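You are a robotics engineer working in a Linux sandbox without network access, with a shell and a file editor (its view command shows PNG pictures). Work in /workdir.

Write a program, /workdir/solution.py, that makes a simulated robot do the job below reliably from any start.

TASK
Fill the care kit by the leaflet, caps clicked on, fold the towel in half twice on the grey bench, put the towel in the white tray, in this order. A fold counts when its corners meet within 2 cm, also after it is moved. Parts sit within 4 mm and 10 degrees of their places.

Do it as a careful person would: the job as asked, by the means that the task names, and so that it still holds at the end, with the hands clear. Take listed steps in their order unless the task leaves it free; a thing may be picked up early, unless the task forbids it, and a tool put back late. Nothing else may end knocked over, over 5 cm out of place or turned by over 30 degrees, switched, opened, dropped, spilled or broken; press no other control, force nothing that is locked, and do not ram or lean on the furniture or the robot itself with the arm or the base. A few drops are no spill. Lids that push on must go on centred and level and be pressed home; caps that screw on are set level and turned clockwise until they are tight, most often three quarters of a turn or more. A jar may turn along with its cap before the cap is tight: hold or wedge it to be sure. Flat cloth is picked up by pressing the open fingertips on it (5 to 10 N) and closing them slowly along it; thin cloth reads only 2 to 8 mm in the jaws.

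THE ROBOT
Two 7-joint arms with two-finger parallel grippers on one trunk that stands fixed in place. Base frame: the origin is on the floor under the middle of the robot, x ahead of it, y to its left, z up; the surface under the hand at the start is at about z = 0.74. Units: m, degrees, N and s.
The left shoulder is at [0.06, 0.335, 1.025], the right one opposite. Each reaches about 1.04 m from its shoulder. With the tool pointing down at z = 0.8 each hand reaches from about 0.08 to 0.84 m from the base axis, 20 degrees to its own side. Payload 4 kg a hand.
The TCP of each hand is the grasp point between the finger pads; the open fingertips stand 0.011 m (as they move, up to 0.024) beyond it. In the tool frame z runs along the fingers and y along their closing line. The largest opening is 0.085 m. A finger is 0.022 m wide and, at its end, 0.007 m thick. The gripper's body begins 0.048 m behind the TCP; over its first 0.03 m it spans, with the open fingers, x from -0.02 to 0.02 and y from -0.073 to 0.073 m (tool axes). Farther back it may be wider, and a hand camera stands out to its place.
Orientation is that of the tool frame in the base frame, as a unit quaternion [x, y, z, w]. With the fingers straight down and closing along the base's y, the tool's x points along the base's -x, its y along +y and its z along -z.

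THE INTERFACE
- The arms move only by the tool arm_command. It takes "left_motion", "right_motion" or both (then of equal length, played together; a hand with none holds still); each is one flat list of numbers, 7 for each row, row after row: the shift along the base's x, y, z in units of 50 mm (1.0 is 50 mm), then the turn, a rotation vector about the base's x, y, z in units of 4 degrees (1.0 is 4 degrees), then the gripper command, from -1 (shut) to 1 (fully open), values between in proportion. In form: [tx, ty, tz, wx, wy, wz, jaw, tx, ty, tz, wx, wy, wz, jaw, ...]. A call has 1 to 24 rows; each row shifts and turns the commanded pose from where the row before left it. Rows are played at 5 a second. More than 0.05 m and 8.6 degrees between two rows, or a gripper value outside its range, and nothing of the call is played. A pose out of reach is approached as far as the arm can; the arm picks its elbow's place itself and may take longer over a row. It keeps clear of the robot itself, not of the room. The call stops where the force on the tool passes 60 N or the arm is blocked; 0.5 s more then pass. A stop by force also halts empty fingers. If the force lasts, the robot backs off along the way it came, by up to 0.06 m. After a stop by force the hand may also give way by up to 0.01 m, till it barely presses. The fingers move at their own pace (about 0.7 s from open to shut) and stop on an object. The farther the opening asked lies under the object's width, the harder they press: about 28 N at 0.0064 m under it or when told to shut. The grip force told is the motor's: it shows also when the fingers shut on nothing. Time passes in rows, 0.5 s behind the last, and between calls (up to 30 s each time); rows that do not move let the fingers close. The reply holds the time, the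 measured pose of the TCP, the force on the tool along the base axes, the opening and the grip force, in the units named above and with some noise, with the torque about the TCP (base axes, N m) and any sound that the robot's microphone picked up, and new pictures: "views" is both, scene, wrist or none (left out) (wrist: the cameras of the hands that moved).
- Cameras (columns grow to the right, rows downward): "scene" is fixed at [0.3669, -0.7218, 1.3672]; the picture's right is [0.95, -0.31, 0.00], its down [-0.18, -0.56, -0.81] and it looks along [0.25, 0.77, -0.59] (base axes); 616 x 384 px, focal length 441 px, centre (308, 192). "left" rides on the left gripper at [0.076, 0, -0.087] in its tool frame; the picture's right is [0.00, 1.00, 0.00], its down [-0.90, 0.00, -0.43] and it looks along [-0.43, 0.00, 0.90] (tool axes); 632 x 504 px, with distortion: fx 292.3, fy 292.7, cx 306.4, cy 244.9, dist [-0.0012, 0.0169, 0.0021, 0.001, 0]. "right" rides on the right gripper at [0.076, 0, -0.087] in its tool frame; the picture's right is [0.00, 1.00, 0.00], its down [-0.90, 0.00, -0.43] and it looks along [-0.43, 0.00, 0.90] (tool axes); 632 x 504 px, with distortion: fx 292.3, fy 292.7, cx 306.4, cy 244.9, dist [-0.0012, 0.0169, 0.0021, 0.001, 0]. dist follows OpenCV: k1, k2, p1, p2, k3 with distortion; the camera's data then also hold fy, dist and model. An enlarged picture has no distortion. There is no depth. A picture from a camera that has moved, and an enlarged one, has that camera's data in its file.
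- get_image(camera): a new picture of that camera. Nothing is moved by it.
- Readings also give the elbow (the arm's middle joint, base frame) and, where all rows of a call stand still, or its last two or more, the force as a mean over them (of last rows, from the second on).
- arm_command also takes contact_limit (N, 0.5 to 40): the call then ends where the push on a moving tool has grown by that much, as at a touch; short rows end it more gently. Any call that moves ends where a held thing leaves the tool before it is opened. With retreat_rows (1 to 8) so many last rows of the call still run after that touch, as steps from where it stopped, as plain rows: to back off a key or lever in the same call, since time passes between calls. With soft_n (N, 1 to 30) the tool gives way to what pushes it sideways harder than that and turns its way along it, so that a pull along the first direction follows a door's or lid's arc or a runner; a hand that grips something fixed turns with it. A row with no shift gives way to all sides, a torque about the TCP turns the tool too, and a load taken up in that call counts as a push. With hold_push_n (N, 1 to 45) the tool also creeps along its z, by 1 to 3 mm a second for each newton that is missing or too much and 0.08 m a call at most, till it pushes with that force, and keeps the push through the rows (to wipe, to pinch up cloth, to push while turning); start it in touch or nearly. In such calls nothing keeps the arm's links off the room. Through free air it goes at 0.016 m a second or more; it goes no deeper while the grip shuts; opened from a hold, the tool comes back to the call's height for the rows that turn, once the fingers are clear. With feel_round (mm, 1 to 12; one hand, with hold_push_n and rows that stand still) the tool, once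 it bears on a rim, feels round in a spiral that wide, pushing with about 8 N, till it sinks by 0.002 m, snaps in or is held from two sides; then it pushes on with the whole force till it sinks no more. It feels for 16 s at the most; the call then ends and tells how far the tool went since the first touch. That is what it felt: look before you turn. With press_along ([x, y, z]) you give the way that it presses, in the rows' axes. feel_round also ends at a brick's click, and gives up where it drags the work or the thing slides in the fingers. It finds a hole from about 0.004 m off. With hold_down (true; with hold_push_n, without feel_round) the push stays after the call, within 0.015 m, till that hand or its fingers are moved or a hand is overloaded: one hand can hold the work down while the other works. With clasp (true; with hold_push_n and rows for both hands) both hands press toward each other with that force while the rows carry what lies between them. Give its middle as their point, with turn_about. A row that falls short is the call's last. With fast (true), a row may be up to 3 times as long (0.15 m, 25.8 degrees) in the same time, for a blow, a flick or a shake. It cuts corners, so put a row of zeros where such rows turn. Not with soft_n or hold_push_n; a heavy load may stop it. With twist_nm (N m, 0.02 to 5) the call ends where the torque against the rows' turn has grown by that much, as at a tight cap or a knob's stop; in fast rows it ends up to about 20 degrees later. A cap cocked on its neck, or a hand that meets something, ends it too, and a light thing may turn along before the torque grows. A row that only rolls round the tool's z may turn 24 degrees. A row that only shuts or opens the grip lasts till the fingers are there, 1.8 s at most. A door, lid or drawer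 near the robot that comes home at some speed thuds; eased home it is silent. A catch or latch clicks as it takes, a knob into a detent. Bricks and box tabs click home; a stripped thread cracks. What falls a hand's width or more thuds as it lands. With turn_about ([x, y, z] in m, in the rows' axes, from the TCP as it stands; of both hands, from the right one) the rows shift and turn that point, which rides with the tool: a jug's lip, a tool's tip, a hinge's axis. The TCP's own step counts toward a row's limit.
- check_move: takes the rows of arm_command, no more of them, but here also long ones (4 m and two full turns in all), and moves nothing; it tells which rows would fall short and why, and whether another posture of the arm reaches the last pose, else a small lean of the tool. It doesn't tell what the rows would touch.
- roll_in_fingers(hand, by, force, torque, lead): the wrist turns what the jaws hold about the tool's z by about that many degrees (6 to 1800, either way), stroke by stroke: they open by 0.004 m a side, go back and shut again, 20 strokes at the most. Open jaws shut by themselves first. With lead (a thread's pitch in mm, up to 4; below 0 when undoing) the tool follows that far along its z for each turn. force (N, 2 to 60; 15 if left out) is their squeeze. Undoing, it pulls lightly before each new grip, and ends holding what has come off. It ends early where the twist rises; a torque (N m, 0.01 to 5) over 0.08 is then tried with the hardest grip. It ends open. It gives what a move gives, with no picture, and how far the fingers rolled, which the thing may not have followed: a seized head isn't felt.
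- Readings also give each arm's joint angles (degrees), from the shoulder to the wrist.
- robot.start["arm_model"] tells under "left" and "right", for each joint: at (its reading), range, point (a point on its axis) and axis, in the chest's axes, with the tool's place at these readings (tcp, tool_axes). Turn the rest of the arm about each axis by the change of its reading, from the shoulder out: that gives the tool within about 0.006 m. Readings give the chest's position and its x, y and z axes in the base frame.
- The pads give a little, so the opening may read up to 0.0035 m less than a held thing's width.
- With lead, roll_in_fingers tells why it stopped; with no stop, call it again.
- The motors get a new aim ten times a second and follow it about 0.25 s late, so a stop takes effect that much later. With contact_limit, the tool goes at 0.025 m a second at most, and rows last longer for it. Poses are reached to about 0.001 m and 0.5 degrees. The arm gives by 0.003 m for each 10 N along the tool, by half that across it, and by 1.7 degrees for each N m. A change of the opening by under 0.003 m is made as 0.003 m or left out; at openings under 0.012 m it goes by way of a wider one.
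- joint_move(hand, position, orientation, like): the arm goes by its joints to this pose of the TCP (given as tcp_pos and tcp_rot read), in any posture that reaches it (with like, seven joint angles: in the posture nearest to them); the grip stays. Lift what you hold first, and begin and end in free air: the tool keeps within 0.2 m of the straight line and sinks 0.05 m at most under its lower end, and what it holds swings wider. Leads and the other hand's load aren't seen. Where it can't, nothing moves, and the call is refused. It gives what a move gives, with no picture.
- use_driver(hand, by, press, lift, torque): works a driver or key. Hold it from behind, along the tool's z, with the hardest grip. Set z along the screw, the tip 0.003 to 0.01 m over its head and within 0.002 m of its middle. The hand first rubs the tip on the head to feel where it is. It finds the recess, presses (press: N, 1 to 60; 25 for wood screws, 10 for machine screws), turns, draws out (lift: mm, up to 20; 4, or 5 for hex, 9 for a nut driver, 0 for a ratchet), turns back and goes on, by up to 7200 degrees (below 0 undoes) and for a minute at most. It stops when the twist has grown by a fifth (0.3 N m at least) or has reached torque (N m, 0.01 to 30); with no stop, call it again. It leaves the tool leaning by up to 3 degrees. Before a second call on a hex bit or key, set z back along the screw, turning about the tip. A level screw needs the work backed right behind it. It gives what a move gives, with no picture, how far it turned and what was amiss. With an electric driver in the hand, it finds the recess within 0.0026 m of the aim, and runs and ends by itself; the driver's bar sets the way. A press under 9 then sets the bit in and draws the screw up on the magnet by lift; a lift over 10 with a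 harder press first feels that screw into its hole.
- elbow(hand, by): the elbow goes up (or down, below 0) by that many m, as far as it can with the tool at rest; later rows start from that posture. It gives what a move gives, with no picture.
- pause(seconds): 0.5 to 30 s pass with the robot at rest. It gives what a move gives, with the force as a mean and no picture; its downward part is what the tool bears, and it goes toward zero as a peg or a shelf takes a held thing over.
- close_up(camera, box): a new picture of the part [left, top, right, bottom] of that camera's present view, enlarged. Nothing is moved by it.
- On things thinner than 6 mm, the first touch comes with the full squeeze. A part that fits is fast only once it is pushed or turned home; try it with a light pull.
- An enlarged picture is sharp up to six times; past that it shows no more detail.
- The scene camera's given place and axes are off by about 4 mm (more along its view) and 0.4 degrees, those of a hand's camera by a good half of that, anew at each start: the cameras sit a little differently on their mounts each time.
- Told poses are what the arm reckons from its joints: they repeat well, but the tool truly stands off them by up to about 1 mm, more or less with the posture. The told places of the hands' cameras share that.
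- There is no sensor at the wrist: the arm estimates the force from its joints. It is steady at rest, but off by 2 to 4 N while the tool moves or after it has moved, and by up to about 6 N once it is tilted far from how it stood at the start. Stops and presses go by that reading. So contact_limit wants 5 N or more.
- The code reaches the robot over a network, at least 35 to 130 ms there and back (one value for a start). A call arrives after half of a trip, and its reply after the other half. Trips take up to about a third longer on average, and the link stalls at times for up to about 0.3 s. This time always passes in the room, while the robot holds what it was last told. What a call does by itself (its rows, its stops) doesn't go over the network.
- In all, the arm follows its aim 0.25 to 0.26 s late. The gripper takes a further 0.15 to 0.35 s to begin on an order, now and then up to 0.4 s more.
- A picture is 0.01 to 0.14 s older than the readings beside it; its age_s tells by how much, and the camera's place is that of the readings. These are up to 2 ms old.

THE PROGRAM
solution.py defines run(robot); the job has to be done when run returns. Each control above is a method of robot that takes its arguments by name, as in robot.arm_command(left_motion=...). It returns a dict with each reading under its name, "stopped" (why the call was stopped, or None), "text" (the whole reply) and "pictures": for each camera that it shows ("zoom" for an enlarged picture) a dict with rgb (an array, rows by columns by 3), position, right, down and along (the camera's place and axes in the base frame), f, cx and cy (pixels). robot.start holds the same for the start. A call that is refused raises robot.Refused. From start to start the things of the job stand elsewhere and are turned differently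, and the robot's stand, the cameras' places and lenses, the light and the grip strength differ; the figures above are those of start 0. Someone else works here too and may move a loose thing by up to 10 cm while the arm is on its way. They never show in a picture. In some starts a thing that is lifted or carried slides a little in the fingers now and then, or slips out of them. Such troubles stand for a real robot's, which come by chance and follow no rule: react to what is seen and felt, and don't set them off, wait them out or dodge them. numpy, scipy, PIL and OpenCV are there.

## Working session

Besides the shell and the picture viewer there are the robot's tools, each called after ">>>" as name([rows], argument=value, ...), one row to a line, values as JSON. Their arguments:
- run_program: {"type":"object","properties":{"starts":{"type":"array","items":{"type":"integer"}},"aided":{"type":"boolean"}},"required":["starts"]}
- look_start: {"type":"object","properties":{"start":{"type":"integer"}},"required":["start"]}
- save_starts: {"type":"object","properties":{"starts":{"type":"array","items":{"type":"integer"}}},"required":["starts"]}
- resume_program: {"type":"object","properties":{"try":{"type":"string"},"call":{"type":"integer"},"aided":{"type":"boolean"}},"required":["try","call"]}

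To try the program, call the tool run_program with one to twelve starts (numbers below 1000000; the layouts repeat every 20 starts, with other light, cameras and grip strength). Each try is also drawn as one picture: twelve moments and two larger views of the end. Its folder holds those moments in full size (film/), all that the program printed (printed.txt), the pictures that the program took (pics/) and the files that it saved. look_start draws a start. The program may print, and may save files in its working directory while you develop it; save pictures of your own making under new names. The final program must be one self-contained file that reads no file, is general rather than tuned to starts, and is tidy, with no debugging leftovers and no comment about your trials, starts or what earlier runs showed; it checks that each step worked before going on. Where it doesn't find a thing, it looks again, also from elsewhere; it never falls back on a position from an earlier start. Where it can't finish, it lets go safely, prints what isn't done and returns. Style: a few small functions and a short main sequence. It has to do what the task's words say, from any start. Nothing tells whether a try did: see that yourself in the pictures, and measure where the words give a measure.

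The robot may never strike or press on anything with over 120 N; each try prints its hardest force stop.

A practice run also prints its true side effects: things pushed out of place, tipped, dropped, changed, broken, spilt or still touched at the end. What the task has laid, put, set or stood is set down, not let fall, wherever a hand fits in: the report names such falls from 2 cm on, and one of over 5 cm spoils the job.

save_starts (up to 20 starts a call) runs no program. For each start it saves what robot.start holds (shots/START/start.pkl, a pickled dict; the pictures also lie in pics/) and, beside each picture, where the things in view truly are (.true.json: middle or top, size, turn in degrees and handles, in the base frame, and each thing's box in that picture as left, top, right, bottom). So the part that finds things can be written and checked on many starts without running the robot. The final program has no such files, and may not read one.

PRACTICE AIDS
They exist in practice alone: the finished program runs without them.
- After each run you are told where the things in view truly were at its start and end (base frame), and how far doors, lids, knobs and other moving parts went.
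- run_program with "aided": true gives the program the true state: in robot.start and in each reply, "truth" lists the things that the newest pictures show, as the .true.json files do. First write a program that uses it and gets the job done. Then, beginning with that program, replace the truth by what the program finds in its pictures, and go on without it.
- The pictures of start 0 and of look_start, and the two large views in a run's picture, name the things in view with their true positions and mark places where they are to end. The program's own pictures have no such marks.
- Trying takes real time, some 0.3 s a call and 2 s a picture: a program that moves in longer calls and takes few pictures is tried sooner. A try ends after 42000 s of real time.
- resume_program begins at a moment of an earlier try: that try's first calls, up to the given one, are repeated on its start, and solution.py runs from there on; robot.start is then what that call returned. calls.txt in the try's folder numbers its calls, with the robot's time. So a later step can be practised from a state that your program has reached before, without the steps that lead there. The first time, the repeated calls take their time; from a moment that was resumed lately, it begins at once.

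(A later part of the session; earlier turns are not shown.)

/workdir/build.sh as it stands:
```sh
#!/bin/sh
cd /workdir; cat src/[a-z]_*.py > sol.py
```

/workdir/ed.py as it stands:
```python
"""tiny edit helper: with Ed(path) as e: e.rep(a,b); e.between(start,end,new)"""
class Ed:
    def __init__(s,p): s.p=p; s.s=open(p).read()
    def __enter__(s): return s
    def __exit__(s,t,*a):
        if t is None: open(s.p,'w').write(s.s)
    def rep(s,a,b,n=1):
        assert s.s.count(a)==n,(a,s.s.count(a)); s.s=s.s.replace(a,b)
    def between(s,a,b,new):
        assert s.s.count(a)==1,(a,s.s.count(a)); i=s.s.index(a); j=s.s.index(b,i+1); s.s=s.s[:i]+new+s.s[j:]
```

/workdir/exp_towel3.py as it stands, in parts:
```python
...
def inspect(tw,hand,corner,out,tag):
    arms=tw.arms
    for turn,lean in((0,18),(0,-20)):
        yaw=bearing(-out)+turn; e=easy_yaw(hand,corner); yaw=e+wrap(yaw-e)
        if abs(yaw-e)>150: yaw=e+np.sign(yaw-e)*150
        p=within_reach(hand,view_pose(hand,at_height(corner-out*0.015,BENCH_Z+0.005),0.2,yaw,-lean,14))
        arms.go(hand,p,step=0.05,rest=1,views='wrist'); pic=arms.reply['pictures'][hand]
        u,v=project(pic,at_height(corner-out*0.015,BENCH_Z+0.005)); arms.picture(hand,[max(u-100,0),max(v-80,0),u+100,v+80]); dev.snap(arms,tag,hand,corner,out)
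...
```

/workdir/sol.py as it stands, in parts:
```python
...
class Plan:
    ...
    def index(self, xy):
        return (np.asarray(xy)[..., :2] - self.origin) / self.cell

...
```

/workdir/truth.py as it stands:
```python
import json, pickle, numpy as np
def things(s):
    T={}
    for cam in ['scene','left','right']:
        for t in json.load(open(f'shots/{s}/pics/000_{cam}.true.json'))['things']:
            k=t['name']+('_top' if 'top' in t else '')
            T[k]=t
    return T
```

```bash
cd /workdir && cat exp_towel19.py && echo ------------- && cat exp_towel20.py && echo ------------- && cat smoke_towel.py && echo ---- && cat dev.py && cat freeze.sh make_final.py
```

```text
import sys; sys.path.insert(0,'/workdir')
import os, sol, dev, json, pickle, glob, copy
from sol import *
dev.install(sol)
CFG={}
def corners(self):
    t=dev.truth(self.arms.reply,'towel') or dev.PICS.get('truth')
    return np.array(t['own_corners'])
def nearest(self,p):
    c=corners(self); return c[np.linalg.norm(c-p,axis=1).argmin()]
def in_tool(p,c): return rotation(p).inv().apply(c-fingertip(p))
mm=lambda v:(np.asarray(v)*1000).round().astype(int).tolist()
# tag: (hand whose fingertips the scene camera enlarges or 'c' for the corners, hand cameras to take)
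SHOTS={'lifted':(None,[]),'gripped':(None,['left']),'FOLD1':(None,[]),'FOLD2':(None,[]),'look':(None,[]),'END':(None,[]),
       'laid':('c',[]),'off':(None,[]),'find':(None,[]),'arc':(None,[]),'over':('left',[]),'offered':('left',['right']),'passed':('right',[]),'bent':('right',[]),'combed':('right',['right']),'rightgrip':('right',[])}
def note(self,tag,value=None):
    arms=self.arms; c=corners(self); arms.mount['scene']=np.zeros(6); CFG['towel']=self
    if tag=='tip': return dev.log('   tip err',mm(value-nearest(self,value)))
    if tag.endswith(' off'):
        p=arms.pose[tag.split()[0]]; d=np.linalg.norm(c-fingertip(p),axis=1)
        return dev.log('   ',tag,[mm(in_tool(p,k)) for k in c[d<max(0.1,d.min()+1e-6)]],'w',round(arms.width(tag.split()[0])*1000,1))
    if tag=='near':
        b=c[np.argsort(c[:,2])[:2]]; b=b[np.argsort(-b[:,1])]
        return dev.log('   near err',[(mm(value[h][0]-b[k,:2]),'z',mm(b[k,2]-0.74),'gap',mm(value[h][1])) for k,h in enumerate(HANDS)],mm(np.linalg.norm(value['left'][0]-value['right'][0])))
    if tag=='stack':
        return dev.log('   stack err',[mm(value-k[:2]) for k in c[np.argsort(c[:,1])[:2]]])
    dev.note(self,tag); tag=tag.split()[0]
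    if tag=='look':
        CFG.setdefault('t0',arms.reply['t'])
        if arms.reply['t']-CFG['t0']>LIMIT: raise Failed('dev time limit')
    if tag not in SHOTS: return
    who,cams=SHOTS[tag]; pics={h:p for h,p in (arms.reply.get('pictures') or {}).items() if h in HANDS}; zoom={}
    if who:
        point=c.mean(axis=0) if who=='c' else fingertip(arms.pose[who])-0.04*UP
        zoom['scene']=arms.close_up('scene',arms.robot.start['pictures']['scene'],point,0.16)
    if tag in('FOLD2','END'):
        h='left' if tag=='FOLD2' else 'right'; zoom[h]=arms.close_up(h,arms.seen(h),c.mean(axis=0),0.05)
        zoom['scene']=arms.close_up('scene',arms.robot.start['pictures']['scene'],c.mean(axis=0),0.16)
    for h in cams:
        if h not in pics: pics[h]=arms.robot.get_image(camera=h)['pictures'][h]
    n=len(glob.glob('snap_*.pkl'))
    pickle.dump(dict(tag=tag,t=arms.reply['t'],wide={h:remounted(p,arms.mount[h]) for h,p in pics.items()},zoom=zoom,corners=c,pose={h:p.copy() for h,p in arms.pose.items()}),open(f'snap_{n:02d}_{tag}.pkl','wb'))
Towel.note=note
KIT=not os.environ.get('NOKIT')
real_survey=Towel.survey_bench
def survey(self):
    CFG['towel']=self; dev.log('KIT done',self.arms.reply['t']); real_survey(self)
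Towel.survey_bench=survey
if not KIT:
    Kit.fill=lambda self:None
    Kit.locate_tray=lambda self:np.array([CFG['towel'].front+0.24,CFG['towel'].left-0.23,0.0])
real_check=Towel.check_stowed
def check(self,tray):
    try: real_check(self,tray)
    finally: dev.log('in tray',mm(to_frame(tray,corners(self))-POCKET))
Towel.check_stowed=check
def run(robot):
    dev.watch(robot,None); dev.count_pics(robot); CFG.clear()
    sol.run(robot)
LIMIT=420
-------------
import sys; sys.path.insert(0,'/workdir')
import os, sol, dev, json, pickle, glob, copy
from sol import *
dev.install(sol)
CFG={}
def corners(self):
    t=dev.truth(self.arms.reply,'towel') or dev.PICS.get('truth')
    return np.array(t['own_corners'])
def nearest(self,p):
    c=corners(self); return c[np.linalg.norm(c-p,axis=1).argmin()]
def in_tool(p,c): return rotation(p).inv().apply(c-fingertip(p))
mm=lambda v:(np.asarray(v)*1000).round().astype(int).tolist()
# tag: (hand whose fingertips the scene camera enlarges or 'c' for the corners, hand cameras to take)
SHOTS={'lifted':(None,[]),'gripped':(None,['left']),'FOLD1':(None,[]),'FOLD2':(None,[]),'look':(None,[]),'END':(None,[]),
       'laid':('c',[]),'pat':('left',[]),'off':(None,[]),'find':(None,[]),'arc':(None,[]),'over':('left',[]),'offered':('left',['right']),'passed':('right',[]),'bent':('right',[]),'combed':('right',['right']),'rightgrip':('right',[])}
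def note(self,tag,value=None):
    arms=self.arms; c=corners(self); arms.mount['scene']=np.zeros(6); CFG['towel']=self
    if tag=='tip': return dev.log('   tip err',mm(value-nearest(self,value)))
    if tag.endswith(' off'):
        p=arms.pose[tag.split()[0]]; d=np.linalg.norm(c-fingertip(p),axis=1)
        return dev.log('   ',tag,[mm(in_tool(p,k)) for k in c[d<max(0.1,d.min()+1e-6)]],'w',round(arms.width(tag.split()[0])*1000,1))
    if tag=='near':
        b=c[np.argsort(c[:,2])[:2]]; b=b[np.argsort(-b[:,1])]
        return dev.log('   near err',[(mm(value[h][0]-b[k,:2]),'z',mm(b[k,2]-0.74),'gap',mm(value[h][1])) for k,h in enumerate(HANDS)],mm(np.linalg.norm(value['left'][0]-value['right'][0])))
    if tag=='stack':
        return dev.log('   stack err',[mm(value-k[:2]) for k in c[np.argsort(c[:,1])[:2]]])
    dev.note(self,tag); tag=tag.split()[0]
    if tag=='look':
        CFG.setdefault('t0',arms.reply['t'])
        if arms.reply['t']-CFG['t0']>LIMIT: raise Failed('dev time limit')
    if tag not in SHOTS: return
    who,cams=SHOTS[tag]; pics={h:p for h,p in (arms.reply.get('pictures') or {}).items() if h in HANDS}; zoom={}
    if who:
        point=c.mean(axis=0) if who=='c' else fingertip(arms.pose[who])-0.04*UP
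        zoom['scene']=arms.close_up('scene',arms.robot.start['pictures']['scene'],point,0.16)
    if tag in('FOLD2','END'):
        h='left' if tag=='FOLD2' else 'right'; zoom[h]=arms.close_up(h,arms.seen(h),c.mean(axis=0),0.05)
        zoom['scene']=arms.close_up('scene',arms.robot.start['pictures']['scene'],c.mean(axis=0),0.16)
    for h in cams:
        if h not in pics: pics[h]=arms.robot.get_image(camera=h)['pictures'][h]
    n=len(glob.glob('snap_*.pkl'))
    pickle.dump(dict(tag=tag,t=arms.reply['t'],wide={h:remounted(p,arms.mount[h]) for h,p in pics.items()},zoom=zoom,corners=c,pose={h:p.copy() for h,p in arms.pose.items()}),open(f'snap_{n:02d}_{tag}.pkl','wb'))
Towel.note=note
KIT=False
real_survey=Towel.survey_bench
def survey(self):
    CFG['towel']=self; dev.log('KIT done',self.arms.reply['t']); real_survey(self)
Towel.survey_bench=survey
if not KIT:
    Kit.fill=lambda self:None
    Kit.locate_tray=lambda self:np.array([CFG['towel'].front+0.24,CFG['towel'].left-0.23,0.0])
real_check=Towel.check_stowed
def check(self,tray):
    try: real_check(self,tray)
    finally: dev.log('in tray',mm(to_frame(tray,corners(self))-POCKET))
Towel.check_stowed=check
def stop(self): raise Failed('dev stop')
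if not os.environ.get('SMOKE'): Kit.locate_tray=stop
def once(key):
    if CFG.get('mode')==key and not CFG.get('done'): return True
real_near,real_tip,real_left,real_edge,real_outer=sol.near_corners,Towel.hanging_tip,Towel.take_left,Towel.take_edge,sol.outermost
def near(points,found):
    r=real_near(points,found)
    if r and once('P'): CFG['done']=True; dev.log('PROVOKED P'); return None
    return r
def edge(self,*a):
    CFG['F']=CFG.get('F',0)+1
    try: return real_edge(self,*a)
    except Spoilt: CFG['done']=CFG.get('done') or CFG.get('armed'); raise
def tip(self,views,place):
    if once(f"R{CFG['F']}"): CFG['armed']=True; dev.log('PROVOKED R'); return None
    return real_tip(self,views,place)
def left(self,place,grip):
    if once(f"L{CFG['F']}"): CFG['armed']=True; dev.log('PROVOKED L'); raise Spoilt('provoked')
    return real_left(self,place,grip)
def outer(points,corner,reach):
    p,g=real_outer(points,corner,reach)
    if reach<0.05 and once('B'): CFG['done']=True; dev.log('PROVOKED B'); return p,0.02
    return p,g
sol.near_corners,Towel.hanging_tip,Towel.take_left,Towel.take_edge,sol.outermost=near,tip,left,edge,outer
MODES=['P','R1','L1','R2','L2','B']
def run(robot):
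    dev.watch(robot,None); dev.count_pics(robot); CFG.clear()
    if not os.environ.get('SMOKE'): CFG['mode']=MODES[dev.start_no()%6]; dev.log('MODE',CFG['mode'])
    sol.run(robot)
LIMIT=450
-------------
import sys; sys.path.insert(0,'/workdir'); import os, importlib, builtins
import numpy as np, fake, sol, dev
os.environ['SMOKE']='1'; ex=importlib.import_module(sys.argv[1])
from sol import *
from truth import things
play=Arms.play; worst=[]
def body(q):
    w=q[6]/2; pts=[]
    for z,x,y in((finger_length(q[6]),0.011,w+0.007),(0.0,0.011,w+0.009),(-0.02,0.014,w+0.02),(-0.035,0.018,w+0.03),(-0.05,0.02,max(w+0.03,0.05)),(-0.075,0.02,0.065),(-0.1,0.038,0.06)):
        pts+=[(a*x,b*y,z) for a in(-1,0,1) for b in(-1,1)]+([(a*x,0,z) for a in(-1,1)] if z<-0.04 else [(a*x,b*w,z) for a in(-1,1) for b in(-1,1)])
    for z in np.arange(-0.12,-0.36,-0.03): pts+=[(0.046*np.cos(a),0.046*np.sin(a),z) for a in np.arange(0,6.28,0.6)]
    pts+=[(x,y,z) for x in(0.06,0.095) for y in(-0.025,0,0.025) for z in(-0.08,-0.12)]
    return q[:3]+rotation(q).apply(pts)
gaps={}; lows={}
def p(self,paths,**o):
    for k in range(len(next(iter(paths.values())))):
        a,b=[body(paths[h][k] if h in paths else self.pose[h]) for h in HANDS]
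        d=np.linalg.norm(a[:,None]-b,axis=-1).min()
        if d<0.04 and not o.get('contact_limit'): gaps[TAG[0]]=min(gaps.get(TAG[0],1),round(float(d),3))
        bx,by=dev.BENCH[dev.start_no()%20]
        for h,c in(('l',a),('r',b)):
            c=c[(c[:,0]>bx-0.396)&(c[:,1]<by+0.6425)]
            if len(c) and c[:,2].min()<0.742: lows[TAG[0]+h]=min(lows.get(TAG[0]+h,1),round(float(c[:,2].min())-0.74,3))
    if o.get('contact_limit')==5: paths={h:v[:1] for h,v in paths.items()}
    for h,v in paths.items():
        for q in v:
            L=stretch(h,q)
            if stretch(h,q,-UPPER_ARM*UP)<0.33 and np.linalg.norm(q[4:6])>40: worst.append((TAG[0]+'^',h,round(float(stretch(h,q,-UPPER_ARM*UP)),3)))
            if L<0.255 or L>0.722: worst.append((TAG[0],h,round(float(L),3)))
    return play(self,paths,**o)
Arms.play=p; TAG=['']
sol.lowest_point=lambda p,m,place,r:project(p,place)
def rect(lo,hi):
    lo,hi=np.array(lo),np.array(hi); plan=Plan((lo+hi)/2,0.3,0.001,0.74); return outline(plan,((plan.points[...,:2]>lo)&(plan.points[...,:2]<hi)).all(axis=-1).astype(float))
def shape(self,picture,centre,half):
    import inspect
    fn=[f.function for f in inspect.stack()[1:5]]; x=self.spot[0]-0.136; y=self.spot[1]
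    if 'locate' in fn:
        self.k=getattr(self,'k',0)+1
        return rect(self.spot-[0.1,0.12],self.spot+[0.1,0.12]) if self.k==1 else rect((x,y-0.148),(x+0.28,y+0.148))
    if 'check_stowed' in fn: return rect(np.array(centre[:2])-0.07,np.array(centre[:2])+0.07)
    if 'pulls' in fn and '<genexpr>' not in fn:
        x0=max(0.31,self.front+0.05,x)
        return rect((x0,self.left-0.27),(x0+0.15,self.left+0.027))
    x=max(0.31,self.front+0.05,x)
    if '<genexpr>' in fn:
        c=np.array([x,self.left+0.037]); plan=Plan(c,0.3,0.001,0.74); q=to_frame(np.r_[c,-98.],plan.points)
        return outline(plan,((q>0)&(q<0.148)).all(axis=-1).astype(float))
    if 'check_folded' in fn: return rect((x,self.left-0.265),(x+0.148,self.left-0.117))
    if 'second_fold' in fn: return rect((x,y-0.148),(x+0.148,y+0.148)) if ('look' in fn or centre[1]>y) else rect((x,self.left-0.265),(x+0.148,self.left+0.027))
    return rect((x,y-0.148),(x+0.28,y+0.148))
Towel.shape=shape
for k in THICKNESS: THICKNESS[k]=(0,1)
real_note=Towel.note
def nt(self,tag,value=None):
    TAG[0]=tag
    if os.getcwd().endswith('start0'): real_note(self,tag,value)
Towel.note=nt
def bench(self):
    bx,by=dev.BENCH[dev.start_no()%20]; self.front,self.left=bx-0.396,by+0.6425
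    self.spot=np.array([np.clip(0.36,self.front+0.035,self.front+0.085)+TOWEL_SIDE/2,self.left-0.17])
ex.real_survey=bench
def fill(self): self.tray=TRAY
if not os.environ.get('NOKIT'): Kit.fill=fill
Kit.follow_tray=lambda s,p:True
for n in map(int,sys.argv[2:]):
    os.chdir('/workdir'); T=things(n); tr=T['white tray']
    for yaw in (tr['yaw'],tr['yaw']+180):
        f=np.r_[tr['centre'][:2],yaw]
        if to_frame(f,T['blue mist cap']['centre'])[1]<0: TRAY=f
    os.makedirs(f'/tmp/fake_start{n}',exist_ok=True); os.chdir(f'/tmp/fake_start{n}')
    f=fake.Fake(n); dev.LOG=open('log.txt','w'); worst.clear(); gaps.clear(); lows.clear()
    ex.run(f)
    w={}
    for tag,h,L in worst: w.setdefault((tag,h),[]).append(L)
    builtins.print(n,f.n,round(f.r['t']),{k:(min(v),max(v)) for k,v in w.items()},'GAPS',gaps,'LOW',lows,TAG)
----
import time, json, glob, os, sys, numpy as np, cv2
T0=time.time()
LOG=open('log.txt','a') if 'runs/' in os.getcwd() else sys.stdout
def log(*a):
    print(*a,file=LOG,flush=True)
def truth(r,name,key='centre'):
    for x in r.get('truth') or []:
        if x['name']==name and key in x: return x
def note(self,tag):
    r=self.arms.reply; t=truth(r,'towel')
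    log(f"{tag:10s} t{r['t']:.1f} real{time.time()-T0:.0f} stop={str(r['stopped'])[:40]}",*[f"|{h[0]} {np.round(r[h+'_tcp_pos'],3).tolist()} F{r[h+'_force']} w{r[h+'_gripper_width']*1000:.1f}" for h in('left','right')])
    if t: log('     ',(np.array(t['own_corners'])*1000-[0,0,740]).round().astype(int).tolist(),t['lies_open'],t['top_z'])
def loadpic(f):
    d=json.load(open(f[:-4]+'.json')); d={k:(np.array(v) if isinstance(v,list) else v) for k,v in d.items()}
    d['rgb']=cv2.imread(f)[:,:,::-1].copy(); return d
def start_no():
    return int(os.getcwd().split('start')[-1])
BENCH={0:(.748,-.236),1:(.648,-.286),2:(.698,-.336),3:(.748,-.336),4:(.698,-.286),5:(.598,-.336),6:(.748,-.186),7:(.798,-.386),8:(.598,-.336),9:(.748,-.236),10:(.598,-.386),11:(.598,-.386),12:(.598,-.336),13:(.698,-.336),14:(.698,-.286),15:(.648,-.336),16:(.748,-.336),17:(.748,-.236),18:(.648,-.186),19:(.648,-.286)}
def install(sol):
    sol.print=log
    if hasattr(sol,'Towel'): sol.Towel.note=note
    if hasattr(sol,'Kit'): sol.Kit.note=kitnote
    play=sol.Arms.play
    def p(self,paths,**o):
        why=play(self,paths,**o)
        if why and 'as was asked' not in why:
            log('!!',why,{h:np.round(v[-1],3).tolist() for h,v in paths.items()}); (lambda *a: None)('!!',[l for l in self.reply['text'].split('\n') if not any(k in l for k in('chest','torque','elbow:','grip','tcp_rot'))])
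        return why
    sol.Arms.play=p
def watch(robot,arms):
    """log every call with a sound, and things that moved while not held (aided only)"""
    TR={t['name']:t for t in robot.start.get('truth') or [] if 'centre' in t}; HELD={}
    cmd=robot.arm_command; JL=open('joints.jsonl','a')
    def arm_command(**k):
        r=cmd(**k)
        JL.write(json.dumps({'t':r['t'],'stop':r['stopped'],'opt':{a:b for a,b in k.items() if 'motion' not in a},'rows':max(len(v) for a,v in k.items() if 'motion' in a)//7,**{h:{'p':r[h+'_tcp_pos'],'q':r[h+'_tcp_rot'],'j':r[h+'_joint angles'],'e':r[h+'_elbow'],'f':r[h+'_force'],'w':r[h+'_gripper_width']} for h in('left','right') if h+'_motion' in k},'text':r['text'].split('\n')[:2]})+'\n'); JL.flush()
        snd=[l for l in r['text'].split('\n') if 'heard' in l]
        if snd: log('   ',snd,r['t'])
        for t in r.get('truth') or []:
            if 'centre' not in t or t['name']=='towel': continue
            old=TR.get(t['name']); TR[t['name']]=t; n=t['name']
            rel=np.subtract(t['centre'],r['right_tcp_pos'])
            if np.linalg.norm(rel[:2])<0.012 and r['right_grip_force']>8: TR[n]=None
            elif old and np.linalg.norm(np.subtract(old['centre'],t['centre']))>0.003: log('  MOVED',n,old['centre'],t['centre'],old['yaw'],t['yaw'],t['tilt'],'t',r['t'],'tcp',r['right_tcp_pos'])
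        return r
    robot.arm_command=arm_command

def kitnote(self,part,shift):
    import kd; sol=sys.modules[type(self).__module__]
    r=self.arms.reply; a=truth(r,kd.NAMES[part.name])
    if not a: return
    if part.onto: b=np.array(truth(r,kd.NAMES[part.onto])['centre'][:2])
    else: return log('  true tilt',a['tilt'])
    R=sol.rotation(self.arms.pose['right']).inv()
    log('  aimerr',(R.apply(sol.at_height(shift[:2]-(b-a['centre'][:2]),0.))*1000).round(1)[:2].tolist(),a['tilt'])

PICS={}
def count_pics(robot):
    """keep the newest truth, so that pictures can be paired with it"""
    for name in('arm_command','get_image','close_up'):
        def wrap(f):
            def g(**k):
                r=f(**k)
                if r.get('pictures'): PICS.update(r['pictures']); PICS['truth']=truth(r,'towel') or PICS.get('truth')
                return r
            return g
        setattr(robot,name,wrap(getattr(robot,name)))
def snap(arms,tag,hand,corner,out):
    import pickle
    n=len(glob.glob('snap_*.pkl'))
    pickle.dump(dict(tag=tag,hand=hand,corner=corner,out=out,wide=PICS[hand],zoom=PICS['zoom'],truth=truth(arms.reply,'towel')),open(f'snap_{n:02d}.pkl','wb'))
#!/bin/sh
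# freeze.sh DRIVER RUN: solution.py = the dev driver on a frozen copy of the source
cd /workdir; ./build.sh; cp sol.py sol_$2.py; rm -rf src_$2; cp -r src src_$2
sed -e "s/^import os, sol,/import os, sol_$2 as sol,/" -e "s/^from sol import/from sol_$2 import/" $1.py > solution.py; head -3 solution.py
"""sol.py without the development lines -> final.py"""
import re, subprocess, ast, sys
subprocess.run('./build.sh')
s=open('sol.py').read()
s=s.replace('''    def note(self, part, shift):
        pass

''','')
s=s.replace('''            self.checked = self.robot.check_move(**motions)["text"]
            return "short" not in self.checked
''','''            return "short" not in self.robot.check_move(**motions)["text"]
''')
s=s.replace('except self.robot.Refused as why:\n            print("   now refused", why)\n','except self.robot.Refused:\n')
s=s.replace('except Spoilt as trouble:\n                print("SPOILT", trouble)\n','except Spoilt:\n')
keep=('Not done','Beginning anew')
s=''.join(l for l in s.splitlines(True) if not(re.match(r'\s*(print\(|self\.note\()',l) and not any(k in l for k in keep)))
tree=ast.parse(s)
for f in ast.walk(tree):
    if isinstance(f,ast.FunctionDef):
        st={n.id for n in ast.walk(f) if isinstance(n,ast.Name) and isinstance(n.ctx,ast.Store)}
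        ld={n.id for n in ast.walk(f) if isinstance(n,ast.Name) and isinstance(n.ctx,ast.Load)}
        un=(st|{a.arg for a in f.args.args})-ld-{'_','self'}
        if un: print('unused in',f.name,un)
names=[n.name for n in ast.walk(tree) if isinstance(n,(ast.FunctionDef,ast.ClassDef))]+[t.id for n in tree.body if isinstance(n,ast.Assign) for u in n.targets for t in ast.walk(u) if isinstance(t,ast.Name)]
print('never used:',[n for n in names if len(re.findall(r'\b'+n+r'\b',s))<2 and n not in('run','__init__')])
open('final.py','w').write(s); print(len(s.splitlines()),'lines; longest',max(map(len,s.splitlines())))
```

```bash
cd /workdir && sed -i "s/if 'pulls' in fn and '<genexpr>' not in fn:/if 'pulled_corner' in fn and 'pick_folded' not in [f.function for f in inspect.stack()[1:8]] and 'take_edge' not in [f.function for f in inspect.stack()[1:8]]:/; s/    if '<genexpr>' in fn:/    if 'pulled_corner' in fn:/" smoke_towel.py && ./build.sh && python3 smoke_towel.py exp_towel20 0 11 15 7 18; cat t55.py; for r in 074 075 076 077; do python3 t55.py $r; done
```

```text
0 247 508 {} GAPS {'tip': 0.028, 'rightgrip': 0.021} LOW {'look area 0.0471l': -0.004, 'look area 0.0471r': -0.004, 'pressedl': -0.008, 'pressedr': -0.007, 'shutl': -0.002, 'shutr': -0.002, 'findl': -0.006, 'drawnl': 0.001, 'drawnr': 0.001, 'nearl': 0.001, 'nearr': 0.001} ['look area 0.0817']
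11 324 664 {} GAPS {'tip': 0.028, 'rightgrip': 0.021} LOW {'look area 0.0471l': -0.004, 'look area 0.0471r': -0.004, 'pressedl': -0.008, 'pressedr': -0.007, 'shutl': -0.002, 'shutr': -0.002, 'findl': -0.006, 'drawnl': 0.001, 'drawnr': 0.001, 'nearl': 0.001, 'nearr': 0.001} ['off']
15 324 667 {} GAPS {'tip': 0.028, 'rightgrip': 0.021} LOW {'look area 0.0473l': -0.004, 'look area 0.0473r': -0.004, 'pressedl': -0.007, 'pressedr': -0.007, 'shutl': -0.001, 'shutr': -0.001, 'findl': -0.006, 'drawnl': 0.001, 'drawnr': 0.001, 'nearl': 0.001, 'nearr': 0.001} ['off']
7 324 662 {} GAPS {'tip': 0.028, 'rightgrip': 0.021} LOW {'look area 0.0471l': -0.004, 'look area 0.0471r': -0.004, 'pressedl': -0.007, 'pressedr': -0.007, 'shutl': -0.001, 'shutr': -0.001, 'findl': -0.006, 'drawnl': 0.001, 'drawnr': 0.001, 'nearl': 0.001, 'nearr': 0.001} ['off']
18 324 666 {} GAPS {'tip': 0.028, 'rightgrip': 0.021} LOW {'look area 0.0471l': -0.004, 'look area 0.0471r': -0.004, 'pressedl': -0.008, 'pressedr': -0.007, 'shutl': -0.002, 'shutr': -0.002, 'findl': -0.006, 'drawnl': 0.001, 'drawnr': 0.001, 'nearl': 0.001, 'nearr': 0.001} ['off']
"""corner offsets from the bottom corner: after fold 2, and in the tray (in the lay frame)"""
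import sys,glob,re,numpy as np,itertools
A=[];B=[]
for r in sys.argv[1:]:
  for d in sorted(glob.glob(f'runs/{r}_start*')):
    L=open(d+'/log.txt').read().split('\n')
    C=lambda i:np.array(eval(L[i+1].strip().split(']]')[0]+']]'))
    f2=[i for i,l in enumerate(L) if l.startswith('FOLD2')]; tr=[l for l in L if l.startswith('in tray')]; en=[i for i,l in enumerate(L) if l.startswith('END')]
    if not f2 or not tr: continue
    e=C(f2[-1]); t=np.array(eval(tr[-1][8:]),float)
    for k in range(4):
        if (t.mean(0)<0).all(): break
        t=t@np.array([[0,1],[-1,0]])
    t=np.c_[t,C(en[-1])[:,2]]
    f=lambda e:str([(e[j]-e[3]).astype(int).tolist() for j in(0,1,2)]).replace(', ',',')
    sl=[i for i,l in enumerate(L) if l.startswith('slid') and i>f2[-1]]; s=C(sl[0]); gr=C([i for i,l in enumerate(L) if l.startswith('gripped')][-1])
    m=lambda c:round(max(np.linalg.norm(a-b) for a,b in itertools.combinations(c,2)))
    print(d[5:8],d[-3:],'F2',f(e),m(e),'slid',m(s),'grip',m(gr),'END',f(t),m(t),'at',t[3].astype(int).tolist())
077 332 F2 [[-8,-1,6],[1,-8,7],[1,-3,8]] 11 slid 13 grip 23 END [[-8,-1,4],[-4,0,7],[-1,3,7]] 9 at [-75, -77, 5]
077 333 F2 [[0,-4,6],[6,-10,11],[9,-11,10]] 17 slid 25 grip 18 END [[-4,-1,5],[0,-2,8],[1,0,10]] 10 at [-74, -69, 5]
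077 334 F2 [[-2,-2,4],[-5,-3,8],[5,-8,8]] 12 slid 19 grip 18 END [[-9,1,5],[-10,4,6],[-7,3,7]] 12 at [-65, -73, 5]
077 335 F2 [[-3,-3,4],[8,5,13],[3,-6,17]] 18 slid 28 grip 31 END [[-6,0,6],[3,15,7],[-9,7,9]] 18 at [-72, -75, 5]
077 336 F2 [[-14,6,1],[10,6,19],[-8,0,8]] 30 slid 31 grip 29 END [[-11,-1,-1],[2,12,16],[-11,6,6]] 25 at [-62, -78, 7]
077 337 F2 [[2,-3,3],[9,-2,15],[8,-2,17]] 19 slid 28 grip 22 END [[1,1,2],[2,2,11],[5,7,9]] 12 at [-76, -79, 5]
077 338 F2 [[-9,-3,2],[4,-9,11],[6,-11,12]] 20 slid 29 grip 22 END [[-11,-4,3],[-4,-6,8],[-4,-1,8]] 12 at [-74, -72, 5]
077 339 F2 [[-6,1,6],[4,-3,12],[-3,-1,11]] 13 slid 18 grip 19 END [[-8,2,5],[-3,3,10],[-9,10,8]] 16 at [-71, -80, 5]
077 340 F2 [[-2,1,2],[5,-4,7],[8,-4,8]] 13 slid 18 grip 19 END [[-3,1,3],[-3,3,5],[0,7,7]] 10 at [-78, -83, 5]
077 341 F2 [[8,2,2],[35,18,22],[6,-7,12]] 45 slid 49 grip 46 END [[5,1,-4],[37,16,16],[11,-11,13]] 43 at [-91, -67, 9]
077 342 F2 [[4,-5,6],[8,-6,13],[11,-6,14]] 19 slid 30 grip 19 END [[-1,0,4],[8,-2,9],[6,3,9]] 12 at [-82, -73, 5]
077 343 F2 [[2,-4,10],[32,12,3],[10,-6,8]] 35 slid 35 grip 35 END [[-1,-2,7],[14,14,3],[-1,8,6]] 22 at [-80, -82, 5]
```

```bash
cd /workdir && python3 - <<'E'
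from ed import Ed
s=open('smoke_towel.py').read()
i=s.index("    if 'pulled_corner' in fn and"); j=s.index("        x0=max")
s=s[:i]+"    if 'pulled_corner' in fn and 'pick_folded' not in [f.function for f in inspect.stack()[1:8]]:\n"+s[j:]
open('smoke_towel.py','w').write(s)
E
python3 smoke_towel.py exp_towel20 0 11; tail -30 /tmp/fake_start11/log.txt | cut -c1-200
```

```text
0 135 284 {} GAPS {'tip': 0.028, 'rightgrip': 0.021, 'offered': 0.011, 'combed': 0.011, 'right off': 0.011, 'both': 0.014} LOW {'look area 0.0471l': -0.004, 'look area 0.0471r': -0.004, 'pressedl': -0.008, 'pressedr': -0.007, 'shutl': -0.002, 'shutr': -0.002, 'findl': -0.006, 'drawnl': 0.001, 'drawnr': 0.001, 'FOLD2l': 0.0} ['END']
11 136 286 {} GAPS {'tip': 0.028, 'rightgrip': 0.021, 'offered': 0.011, 'combed': 0.011, 'right off': 0.011, 'both': 0.014} LOW {'look area 0.0471l': -0.004, 'look area 0.0471r': -0.004, 'pressedl': -0.008, 'pressedr': -0.007, 'shutl': -0.002, 'shutr': -0.002, 'findl': -0.006, 'drawnl': 0.001, 'drawnr': 0.001, 'FOLD2l': 0.0} ['END']
KIT done 0.0
[([337.0, -33.0], 90, 1.0), ([535.0, -33.0], 90, 1.0), ([535.0, 205.0], 90, 1.0), ([337.0, 205.0], 90, 1.0)]
option [355.0, 110.0] 90 0.175 {'left': 180, 'right': 180} True
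span 0.168
[([301.0, -61.0], 90, 1.0), ([578.0, -61.0], 90, 1.0), ([578.0, 233.0], 90, 1.0), ([300.0, 233.0], 90, 1.0)]
   corner [([310.0, -61.0], 90, 1.0)]
   flank [0.0, 0.0, 0.0] 0.0
   corner [([310.0, 233.0], 90, 1.0)]
   edge -0.0 overhang 0.027 0.027
span 0.241
[([301.0, -61.0], 90, 1.0), ([578.0, -61.0], 90, 1.0), ([578.0, 233.0], 90, 1.0), ([300.0, 233.0], 90, 1.0)]
   corner [([310.0, -61.0], 90, 1.0)]
   flank [0.0, 0.0, 0.0] 0.0
   corner [([310.0, 233.0], 90, 1.0)]
   edge -0.0 overhang 0.027 0.027
span 0.241
   neat [147.0, 294.0] 0.0432 1.0
   corner [([310.0, 233.0], 90, 1.0)]
   edge -0.0 overhang 0.027 0.027
   corner [([310.0, -9.0], 90, 1.0)]
   corner [([310.0, -9.0], 90, 1.0)]
   neat [147.0, 147.0] 0.0216 1.0
   edge -0.0 overhang 0.034 0.036
way 0 [45.0, 45.0, 45.0, 46.0, 47.0, 48.0]
   neat [139.0, 140.0] 0.0195 1.0
in tray [[3, -15], [16, 83], [-152, 87], [-134, -1]]
```

```bash
cd /workdir && cat t56.py; python3 t56.py 077; python3 t56.py 078; python3 t56.py 070; cat lg.py; python3 lg.py 077 343 | tail -70 | cut -c1-190
```

```text
"""fold 1 errors beside the grips and the near-left tip of the look before the last pass"""
import sys,glob,re,numpy as np
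for r in sys.argv[1:]:
  for d in sorted(glob.glob(f'runs/{r}_start*')):
    L=open(d+'/log.txt').read().split('\n')
    C=lambda i:np.array(eval(L[i+1].strip().split(']]')[0]+']]'))
    land=[i for i,l in enumerate(L) if l.startswith('landed')]
    if not land: continue
    k=land[0]; lk=max(i for i in range(k) if L[i].startswith('look')); c=C(lk)
    fl,fr,nl,nr=np.argmax(c[:,0]+c[:,1]),np.argmax(c[:,0]-c[:,1]),np.argmax(c[:,1]-c[:,0]),np.argmin(c[:,0]+c[:,1])
    e=C(next(i for i in range(k,len(L)) if L[i].startswith('FOLD1')))
    g=lambda t:[l for l in L[lk:k] if t in l][-1].split(t)[1].split(' w')[0].replace(', ',',')
    cor=[l for l in L[lk:k] if l.startswith('   corner')]; ed=[l for l in L[lk:k] if l.startswith('   edge')]
    print(d[5:8],d[-3:],nl,'F1 L',(e[nl]-e[fl]).tolist(),'R',(e[nr]-e[fr]).tolist(),'gripL',g('left off'),'gripR',g('right off'),'z',c[nl,2],c[nr,2],re.findall(r'\], (\d+, [\d.]+)\)',cor[-1]),ed[-1][7:].replace(' overhang',''),len(ed))
077 332 1 F1 L [0, 2, 2] R [-5, 0, 6] gripL  [[-24,-7,-23]] gripR  [[-28,-3,-21]] z 1 8 ['85, 0.84']  0.0 0.017 0.017 1
077 333 1 F1 L [-3, -4, 0] R [3, -3, 7] gripL  [[-25,-1,-26]] gripR  [[-28,0,-25]] z 1 8 ['80, 0.52']  -0.002 0.019 0.019 1
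077 334 1 F1 L [-7, -9, -1] R [0, 0, 8] gripL  [[-23,0,-19]] gripR  [[-22,1,-25]] z 1 6 ['87, 0.95']  0.0 0.014 0.014 1
077 335 1 F1 L [4, -10, 3] R [3, 0, 9] gripL  [[-19,-10,-15]] gripR  [[-23,1,-22]] z 1 9 ['99, 0.32', '116, 0.01']  -0.003 0.018 0.018 1
077 336 2 F1 L [-10, -6, 12] R [14, -6, 4] gripL  [[-24,0,-25]] gripR  [[-22,3,-23]] z 1 5 ['102, 0.5']  -0.003 0.018 0.018 1
077 337 1 F1 L [7, -5, 1] R [7, 0, 3] gripL  [[-15,-14,-20]] gripR  [[-22,1,-19]] z 1 2 ['94, 0.91']  -0.002 0.018 0.018 1
077 338 1 F1 L [2, -4, 2] R [-2, -2, 8] gripL  [[-18,-10,-21]] gripR  [[-25,1,-19]] z 1 9 ['87, 0.41']  -0.003 0.021 0.021 1
077 339 1 F1 L [6, 0, 2] R [-5, 2, 8] gripL  [[-16,-11,-15]] gripR  [[-26,-1,-23]] z 1 8 ['84, 0.36']  -0.007 0.015 0.015 1
077 340 1 F1 L [-4, -6, 0] R [-2, 2, 3] gripL  [[-24,2,-13]] gripR  [[-23,0,-25]] z 1 5 ['84, 0.65']  0.0 0.01 0.01 1
077 341 2 F1 L [-16, -4, 0] R [2, -2, 2] gripL  [[-22,-8,-18]] gripR  [[-34,12,-26]] z 1 1 ['93, 0.96']  -0.004 0.013 0.013 1
077 342 1 F1 L [-3, -5, 1] R [7, -5, 7] gripL  [[-25,-7,-24]] gripR  [[-29,1,-20]] z 1 9 ['86, 0.84']  -0.001 0.009 0.009 1
077 343 1 F1 L [11, -7, 11] R [4, -3, 10] gripL  [[-10,12,-5]] gripR  [[-26,-11,-23]] z 1 18 ['96, 0.58']  -0.004 0.016 0.016 1
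078 344 1 F1 L [1, 0, 2] R [-1, 3, 1] gripL  [[-24,-1,-24]] gripR  [[-24,1,-22]] z 1 2 ['88, 0.98']  0.0 0.015 0.015 1
078 345 1 F1 L [-4, -10, -1] R [8, -4, 6] gripL  [[-25,-1,-23]] gripR  [[-25,0,-25]] z 2 4 ['86, 0.83']  0.0 0.012 0.012 1
078 347 3 F1 L [-11, -9, 0] R [11, -7, 3] gripL  [[-30,-2,-19]] gripR  [[-22,1,-28]] z 1 1 ['87, 0.95']  0.0 0.019 0.019 1
078 349 1 F1 L [3, -3, 3] R [4, -1, 4] gripL  [[-24,0,-23]] gripR  [[-22,2,-23]] z 1 3 ['88, 0.94']  0.0 0.014 0.014 1
078 351 1 F1 L [-9, -9, -2] R [10, -2, 5] gripL  [[-26,-3,-22]] gripR  [[-28,-6,-26]] z 1 9 ['83, 0.85']  0.0 0.013 0.013 1
078 352 1 F1 L [10, -6, 2] R [3, -1, 1] gripL  [[-18,-11,-13]] gripR  [[-25,1,-24]] z 1 6 ['89, 0.69']  -0.006 0.018 0.018 1
078 354 1 F1 L [2, 0, 2] R [-7, 2, 8] gripL  [[-24,2,-20]] gripR  [[-25,0,-19]] z 1 7 ['89, 0.94']  0.0 0.015 0.015 1
078 355 1 F1 L [11, -6, 2] R [3, 1, 12] gripL  [[-16,-13,-17]] gripR  [[-23,0,-20]] z 1 9 ['91, 0.88']  0.0 0.017 0.017 1
070 320 1 F1 L [-3, -4, 0] R [3, 0, 16] gripL  [[-20,0,-22]] gripR  [[-28,-7,-27]] z 1 21 ['83, 0.8']  0.0 0.012 0.012 1
070 321 1 F1 L [3, -7, 2] R [6, -4, 10] gripL  [[-21,1,-22]] gripR  [[-28,-3,-24]] z 1 8 ['82, 0.79']  0.0 0.013 0.013 1
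070 322 1 F1 L [-4, -1, 2] R [-2, 1, 6] gripL  [[-21,3,-24]] gripR  [[-27,-4,-24]] z 1 7 ['81, 0.76']  0.0 0.013 0.013 1
070 323 1 F1 L [6, -7, 1] R [0, 1, 2] gripL  [[-21,-8,-13]] gripR  [[-22,2,-22]] z 1 1 ['93, 0.51']  -0.008 0.019 0.019 1
070 324 1 F1 L [0, -1, 2] R [2, 2, 4] gripL  [[-20,2,-23]] gripR  [[-22,1,-24]] z 1 3 ['83, 0.81']  0.0 0.017 0.017 1
070 325 1 F1 L [-1, -6, 2] R [5, 2, 12] gripL  [[-20,2,-23]] gripR  [[-30,0,-24]] z 2 13 ['179, 0.0', '113, 0.05']  -0.011 0.012 0.012 1
070 326 0 F1 L [-10, 0, 15] R [22, 1, 12] gripL  [[-21,11,-27]] gripR  [[-18,-11,-22]] z 11 14 ['73, 0.41']  0.0 0.019 0.019 1
070 327 1 F1 L [-6, -2, 2] R [3, 3, 5] gripL  [[-21,2,-24]] gripR  [[-25,1,-21]] z 1 8 ['80, 0.61']  0.0 0.009 0.009 1
070 328 1 F1 L [-1, 0, 2] R [-4, 3, 7] gripL  [[-23,2,-18]] gripR  [[-25,0,-23]] z 1 5 ['81, 0.67']  0.0 0.013 0.013 1
070 330 1 F1 L [2, 2, 1] R [-8, 5, 6] gripL  [[-24,1,-17]] gripR  [[-29,-2,-20]] z 1 8 ['91, 0.9']  -0.001 0.012 0.012 1
070 331 1 F1 L [-3, -10, 4] R [6, 0, 11] gripL  [[-22,1,-15]] gripR  [[-32,3,-19]] z 5 22 ['87, 0.84']  0.0 0.013 0.013 1
"""lg.py RUN START [from to]: compact towel log"""
import sys,re
L=open(f'runs/{sys.argv[1]}_start{sys.argv[2]}/log.txt').read().split('\n')
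L=L[max([i for i,l in enumerate(L) if l.startswith('KIT done')],default=0):]
out=[];i=0;last=None
while i<len(L):
    l=L[i]
    if ' real' in l and i+1<len(L) and L[i+1].strip().startswith('[['):
        tag=l.split(' t')[0].strip() if not l.startswith('look') else ' '.join(l.split()[:3]); t=re.search(r't(\d+)\.\d real',l).group(1)
        c=L[i+1].strip().split(']]')[0].replace(', ',',')+']]'; w=re.findall(r' w([\d.]+)',l)
        if c!=last or tag.startswith(('look','grip','right')): out.append(f'{tag} t{t} {c} w{w[0]},{w[1]}')
        last=c; i+=2; continue
    if not l.startswith(('option','   corner','   neat','untwist','   now','bench','  tray')): out.append(l.replace(', ',',').replace('.0,',',').replace('.0]',']')[:170])
    i+=1
a,b=(int(x) for x in sys.argv[3:5]) if len(sys.argv)>3 else (0,999)
print('\n'.join(out[a:b]))
shut t276 [[686,26,16],[665,107,1],[528,82,1],[564,-5,1]] w2.7,3.9
lifted t281 [[426,19,314],[448,111,286],[468,107,55],[475,-21,98]] w2.7,3.9
span 0.163
drawn t295 [[618,13,70],[630,194,30],[391,228,2],[415,-63,1]] w2.7,3.9
look area 0.0725 t305 [[627,-4,14],[641,203,1],[387,230,3],[418,-60,1]] w83.1,85.0
[([417,-60],84,0.85),([388,232],91,0.98)]
flank t320 [[592,-72,12],[644,179,11],[374,190,2],[462,-81,52]] w2.3,69.8
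   flank [17,-5,-15] 0.0
   tip err [-1,0,1]
rightgrip t329 [[592,-72,12],[644,179,11],[374,190,2],[454,-80,55]] w2.3,2.0
    right off [[-26,1,-22]] w 1.6
find t337 [[593,-78,11],[644,179,11],[374,194,3],[403,-46,37]] w84.6,1.6
slid t345 [[570,19,9],[666,263,11],[399,334,-6],[397,59,37]] w84.6,1.6
   edge -0.001 overhang 0.024 0.024
under t355 [[570,19,9],[666,263,11],[399,332,8],[397,59,37]] w78.8,1.6
gripped t360 [[570,19,9],[666,263,11],[400,332,8],[397,59,37]] w2.0,1.6
    left off [[-29,1,-20]] w 2.0
held t362 [[570,20,9],[666,266,12],[401,329,55],[397,59,55]] w1.6,1.6
lifted t366 [[431,-7,74],[428,263,76],[429,262,356],[426,15,352]] w1.6,2.0
span 0.249
drawn t377 [[400,-4,18],[400,276,1],[670,261,46],[665,18,47]] w1.6,2.0
off t381 [[398,-5,18],[403,274,1],[694,277,1],[686,-11,4]] w17.5,17.5
look area 0.0843 t387 [[398,-5,18],[403,274,1],[694,277,1],[686,-11,4]] w85.0,85.0
[([390,-8],75,0.5),([684,-13],85,0.81),([692,279],91,0.99),([403,274],87,0.28)]
flank t401 [[426,-43,63],[385,224,1],[671,218,1],[576,-62,3]] w2.3,71.8
flank t403 [[426,-43,62],[385,224,1],[671,218,1],[576,-62,3]] w2.3,71.8
   flank [-2,-13,-6] 0.1
   tip err [1,0,0]
rightgrip t409 [[418,-42,65],[385,224,1],[671,218,1],[576,-62,3]] w2.3,1.6
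    right off [[-26,-11,-23]] w 1.6
find t417 [[382,15,46],[382,226,1],[671,218,1],[577,-63,4]] w85.0,1.6
slid t425 [[394,53,42],[401,320,-3],[685,274,1],[595,-5,4]] w85.0,1.6
   edge -0.004 overhang 0.016 0.016
under t434 [[394,52,42],[403,316,14],[684,275,1],[595,-5,4]] w79.2,1.6
gripped t439 [[394,52,42],[415,304,22],[684,275,1],[596,-5,4]] w2.0,1.6
    left off [[-10,12,-5]] w 2.0
held t441 [[394,51,60],[416,300,50],[684,275,1],[596,-5,4]] w2.0,1.6
lifted t445 [[432,16,357],[439,254,329],[438,277,55],[447,-14,64]] w2.0,1.6
span 0.252
drawn t456 [[650,10,90],[651,256,63],[414,284,5],[406,-8,1]] w2.0,1.6
arc t459 [[529,14,131],[535,260,107],[425,283,5],[422,-8,1]] w2.0,1.6
   near err [([0,0],'z',5,'gap',3),([4,-2],'z',1,'gap',0)] 293
arc t461 [[468,5,97],[477,258,79],[425,283,5],[422,-8,1]] w2.0,1.6
   near err [([0,-1],'z',5,'gap',3),([3,-1],'z',1,'gap',0)] 291
landed t464 [[437,1,36],[444,259,21],[425,283,5],[422,-8,1]] w2.0,1.6
off t472 [[426,-11,11],[436,276,16],[425,283,5],[422,-8,1]] w17.5,17.5
slid t495 [[431,38,11],[434,329,8],[427,333,-7],[427,40,1]] w85.0,85.0
   edge -0.001 overhang 0.022 0.022
   stack err [[-4,-1],[0,-3]]
under t507 [[431,38,11],[437,327,16],[427,335,4],[427,40,1]] w79.2,85.0
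gripped t512 [[431,39,11],[437,328,15],[428,335,5],[427,41,1]] w2.7,85.0
    left off [[-46,9,-18],[-55,-3,-22]] w 2.7
over t520 [[429,37,11],[459,53,4],[433,35,24],[427,41,1]] w2.3,85.0
off t524 [[429,37,11],[459,53,4],[437,35,9],[427,41,1]] w17.9,85.0
slid t541 [[429,342,6],[441,309,4],[427,335,9],[434,329,-24]] w85.0,85.0
   edge 0.0 overhang 0.035 0.031
under t552 [[428,341,10],[441,309,4],[429,335,9],[436,343,-4]] w78.0,85.0
gripped t557 [[429,343,10],[443,312,4],[431,339,20],[436,344,-2]] w4.3,85.0
    left off [[-47,-1,-31],[-33,3,0],[-45,10,-30],[-40,-12,-28]] w 4.3
offered t570 [[461,40,272],[465,50,257],[482,40,270],[450,48,272]] w3.9,69.8
combed t575 [[465,41,274],[465,51,263],[475,40,275],[459,45,277]] w3.9,16.4
    right off [[-20,-1,-29],[-8,-1,-17],[-20,-2,-29],[-23,0,-26]] w 4.7
both t580 [[470,70,349],[470,70,333],[471,70,350],[469,75,350]] w3.9,4.7
passed t584 [[468,71,349],[469,71,333],[469,71,350],[467,75,349]] w30.0,4.7
way -14 [48,46,45,46,47,48]
overtray t589 [[605,-430,312],[610,-428,297],[606,-429,314],[603,-426,312]] w30.0,4.7
laid t596 [[423,-520,35],[438,-514,28],[422,-518,36],[422,-517,32]] w30.0,4.7
off t600 [[419,-533,12],[437,-521,8],[421,-524,11],[420,-532,5]] w30.0,17.9
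in tray [[-81,-84],[-66,-68],[-81,-74],[-80,-82]]
```

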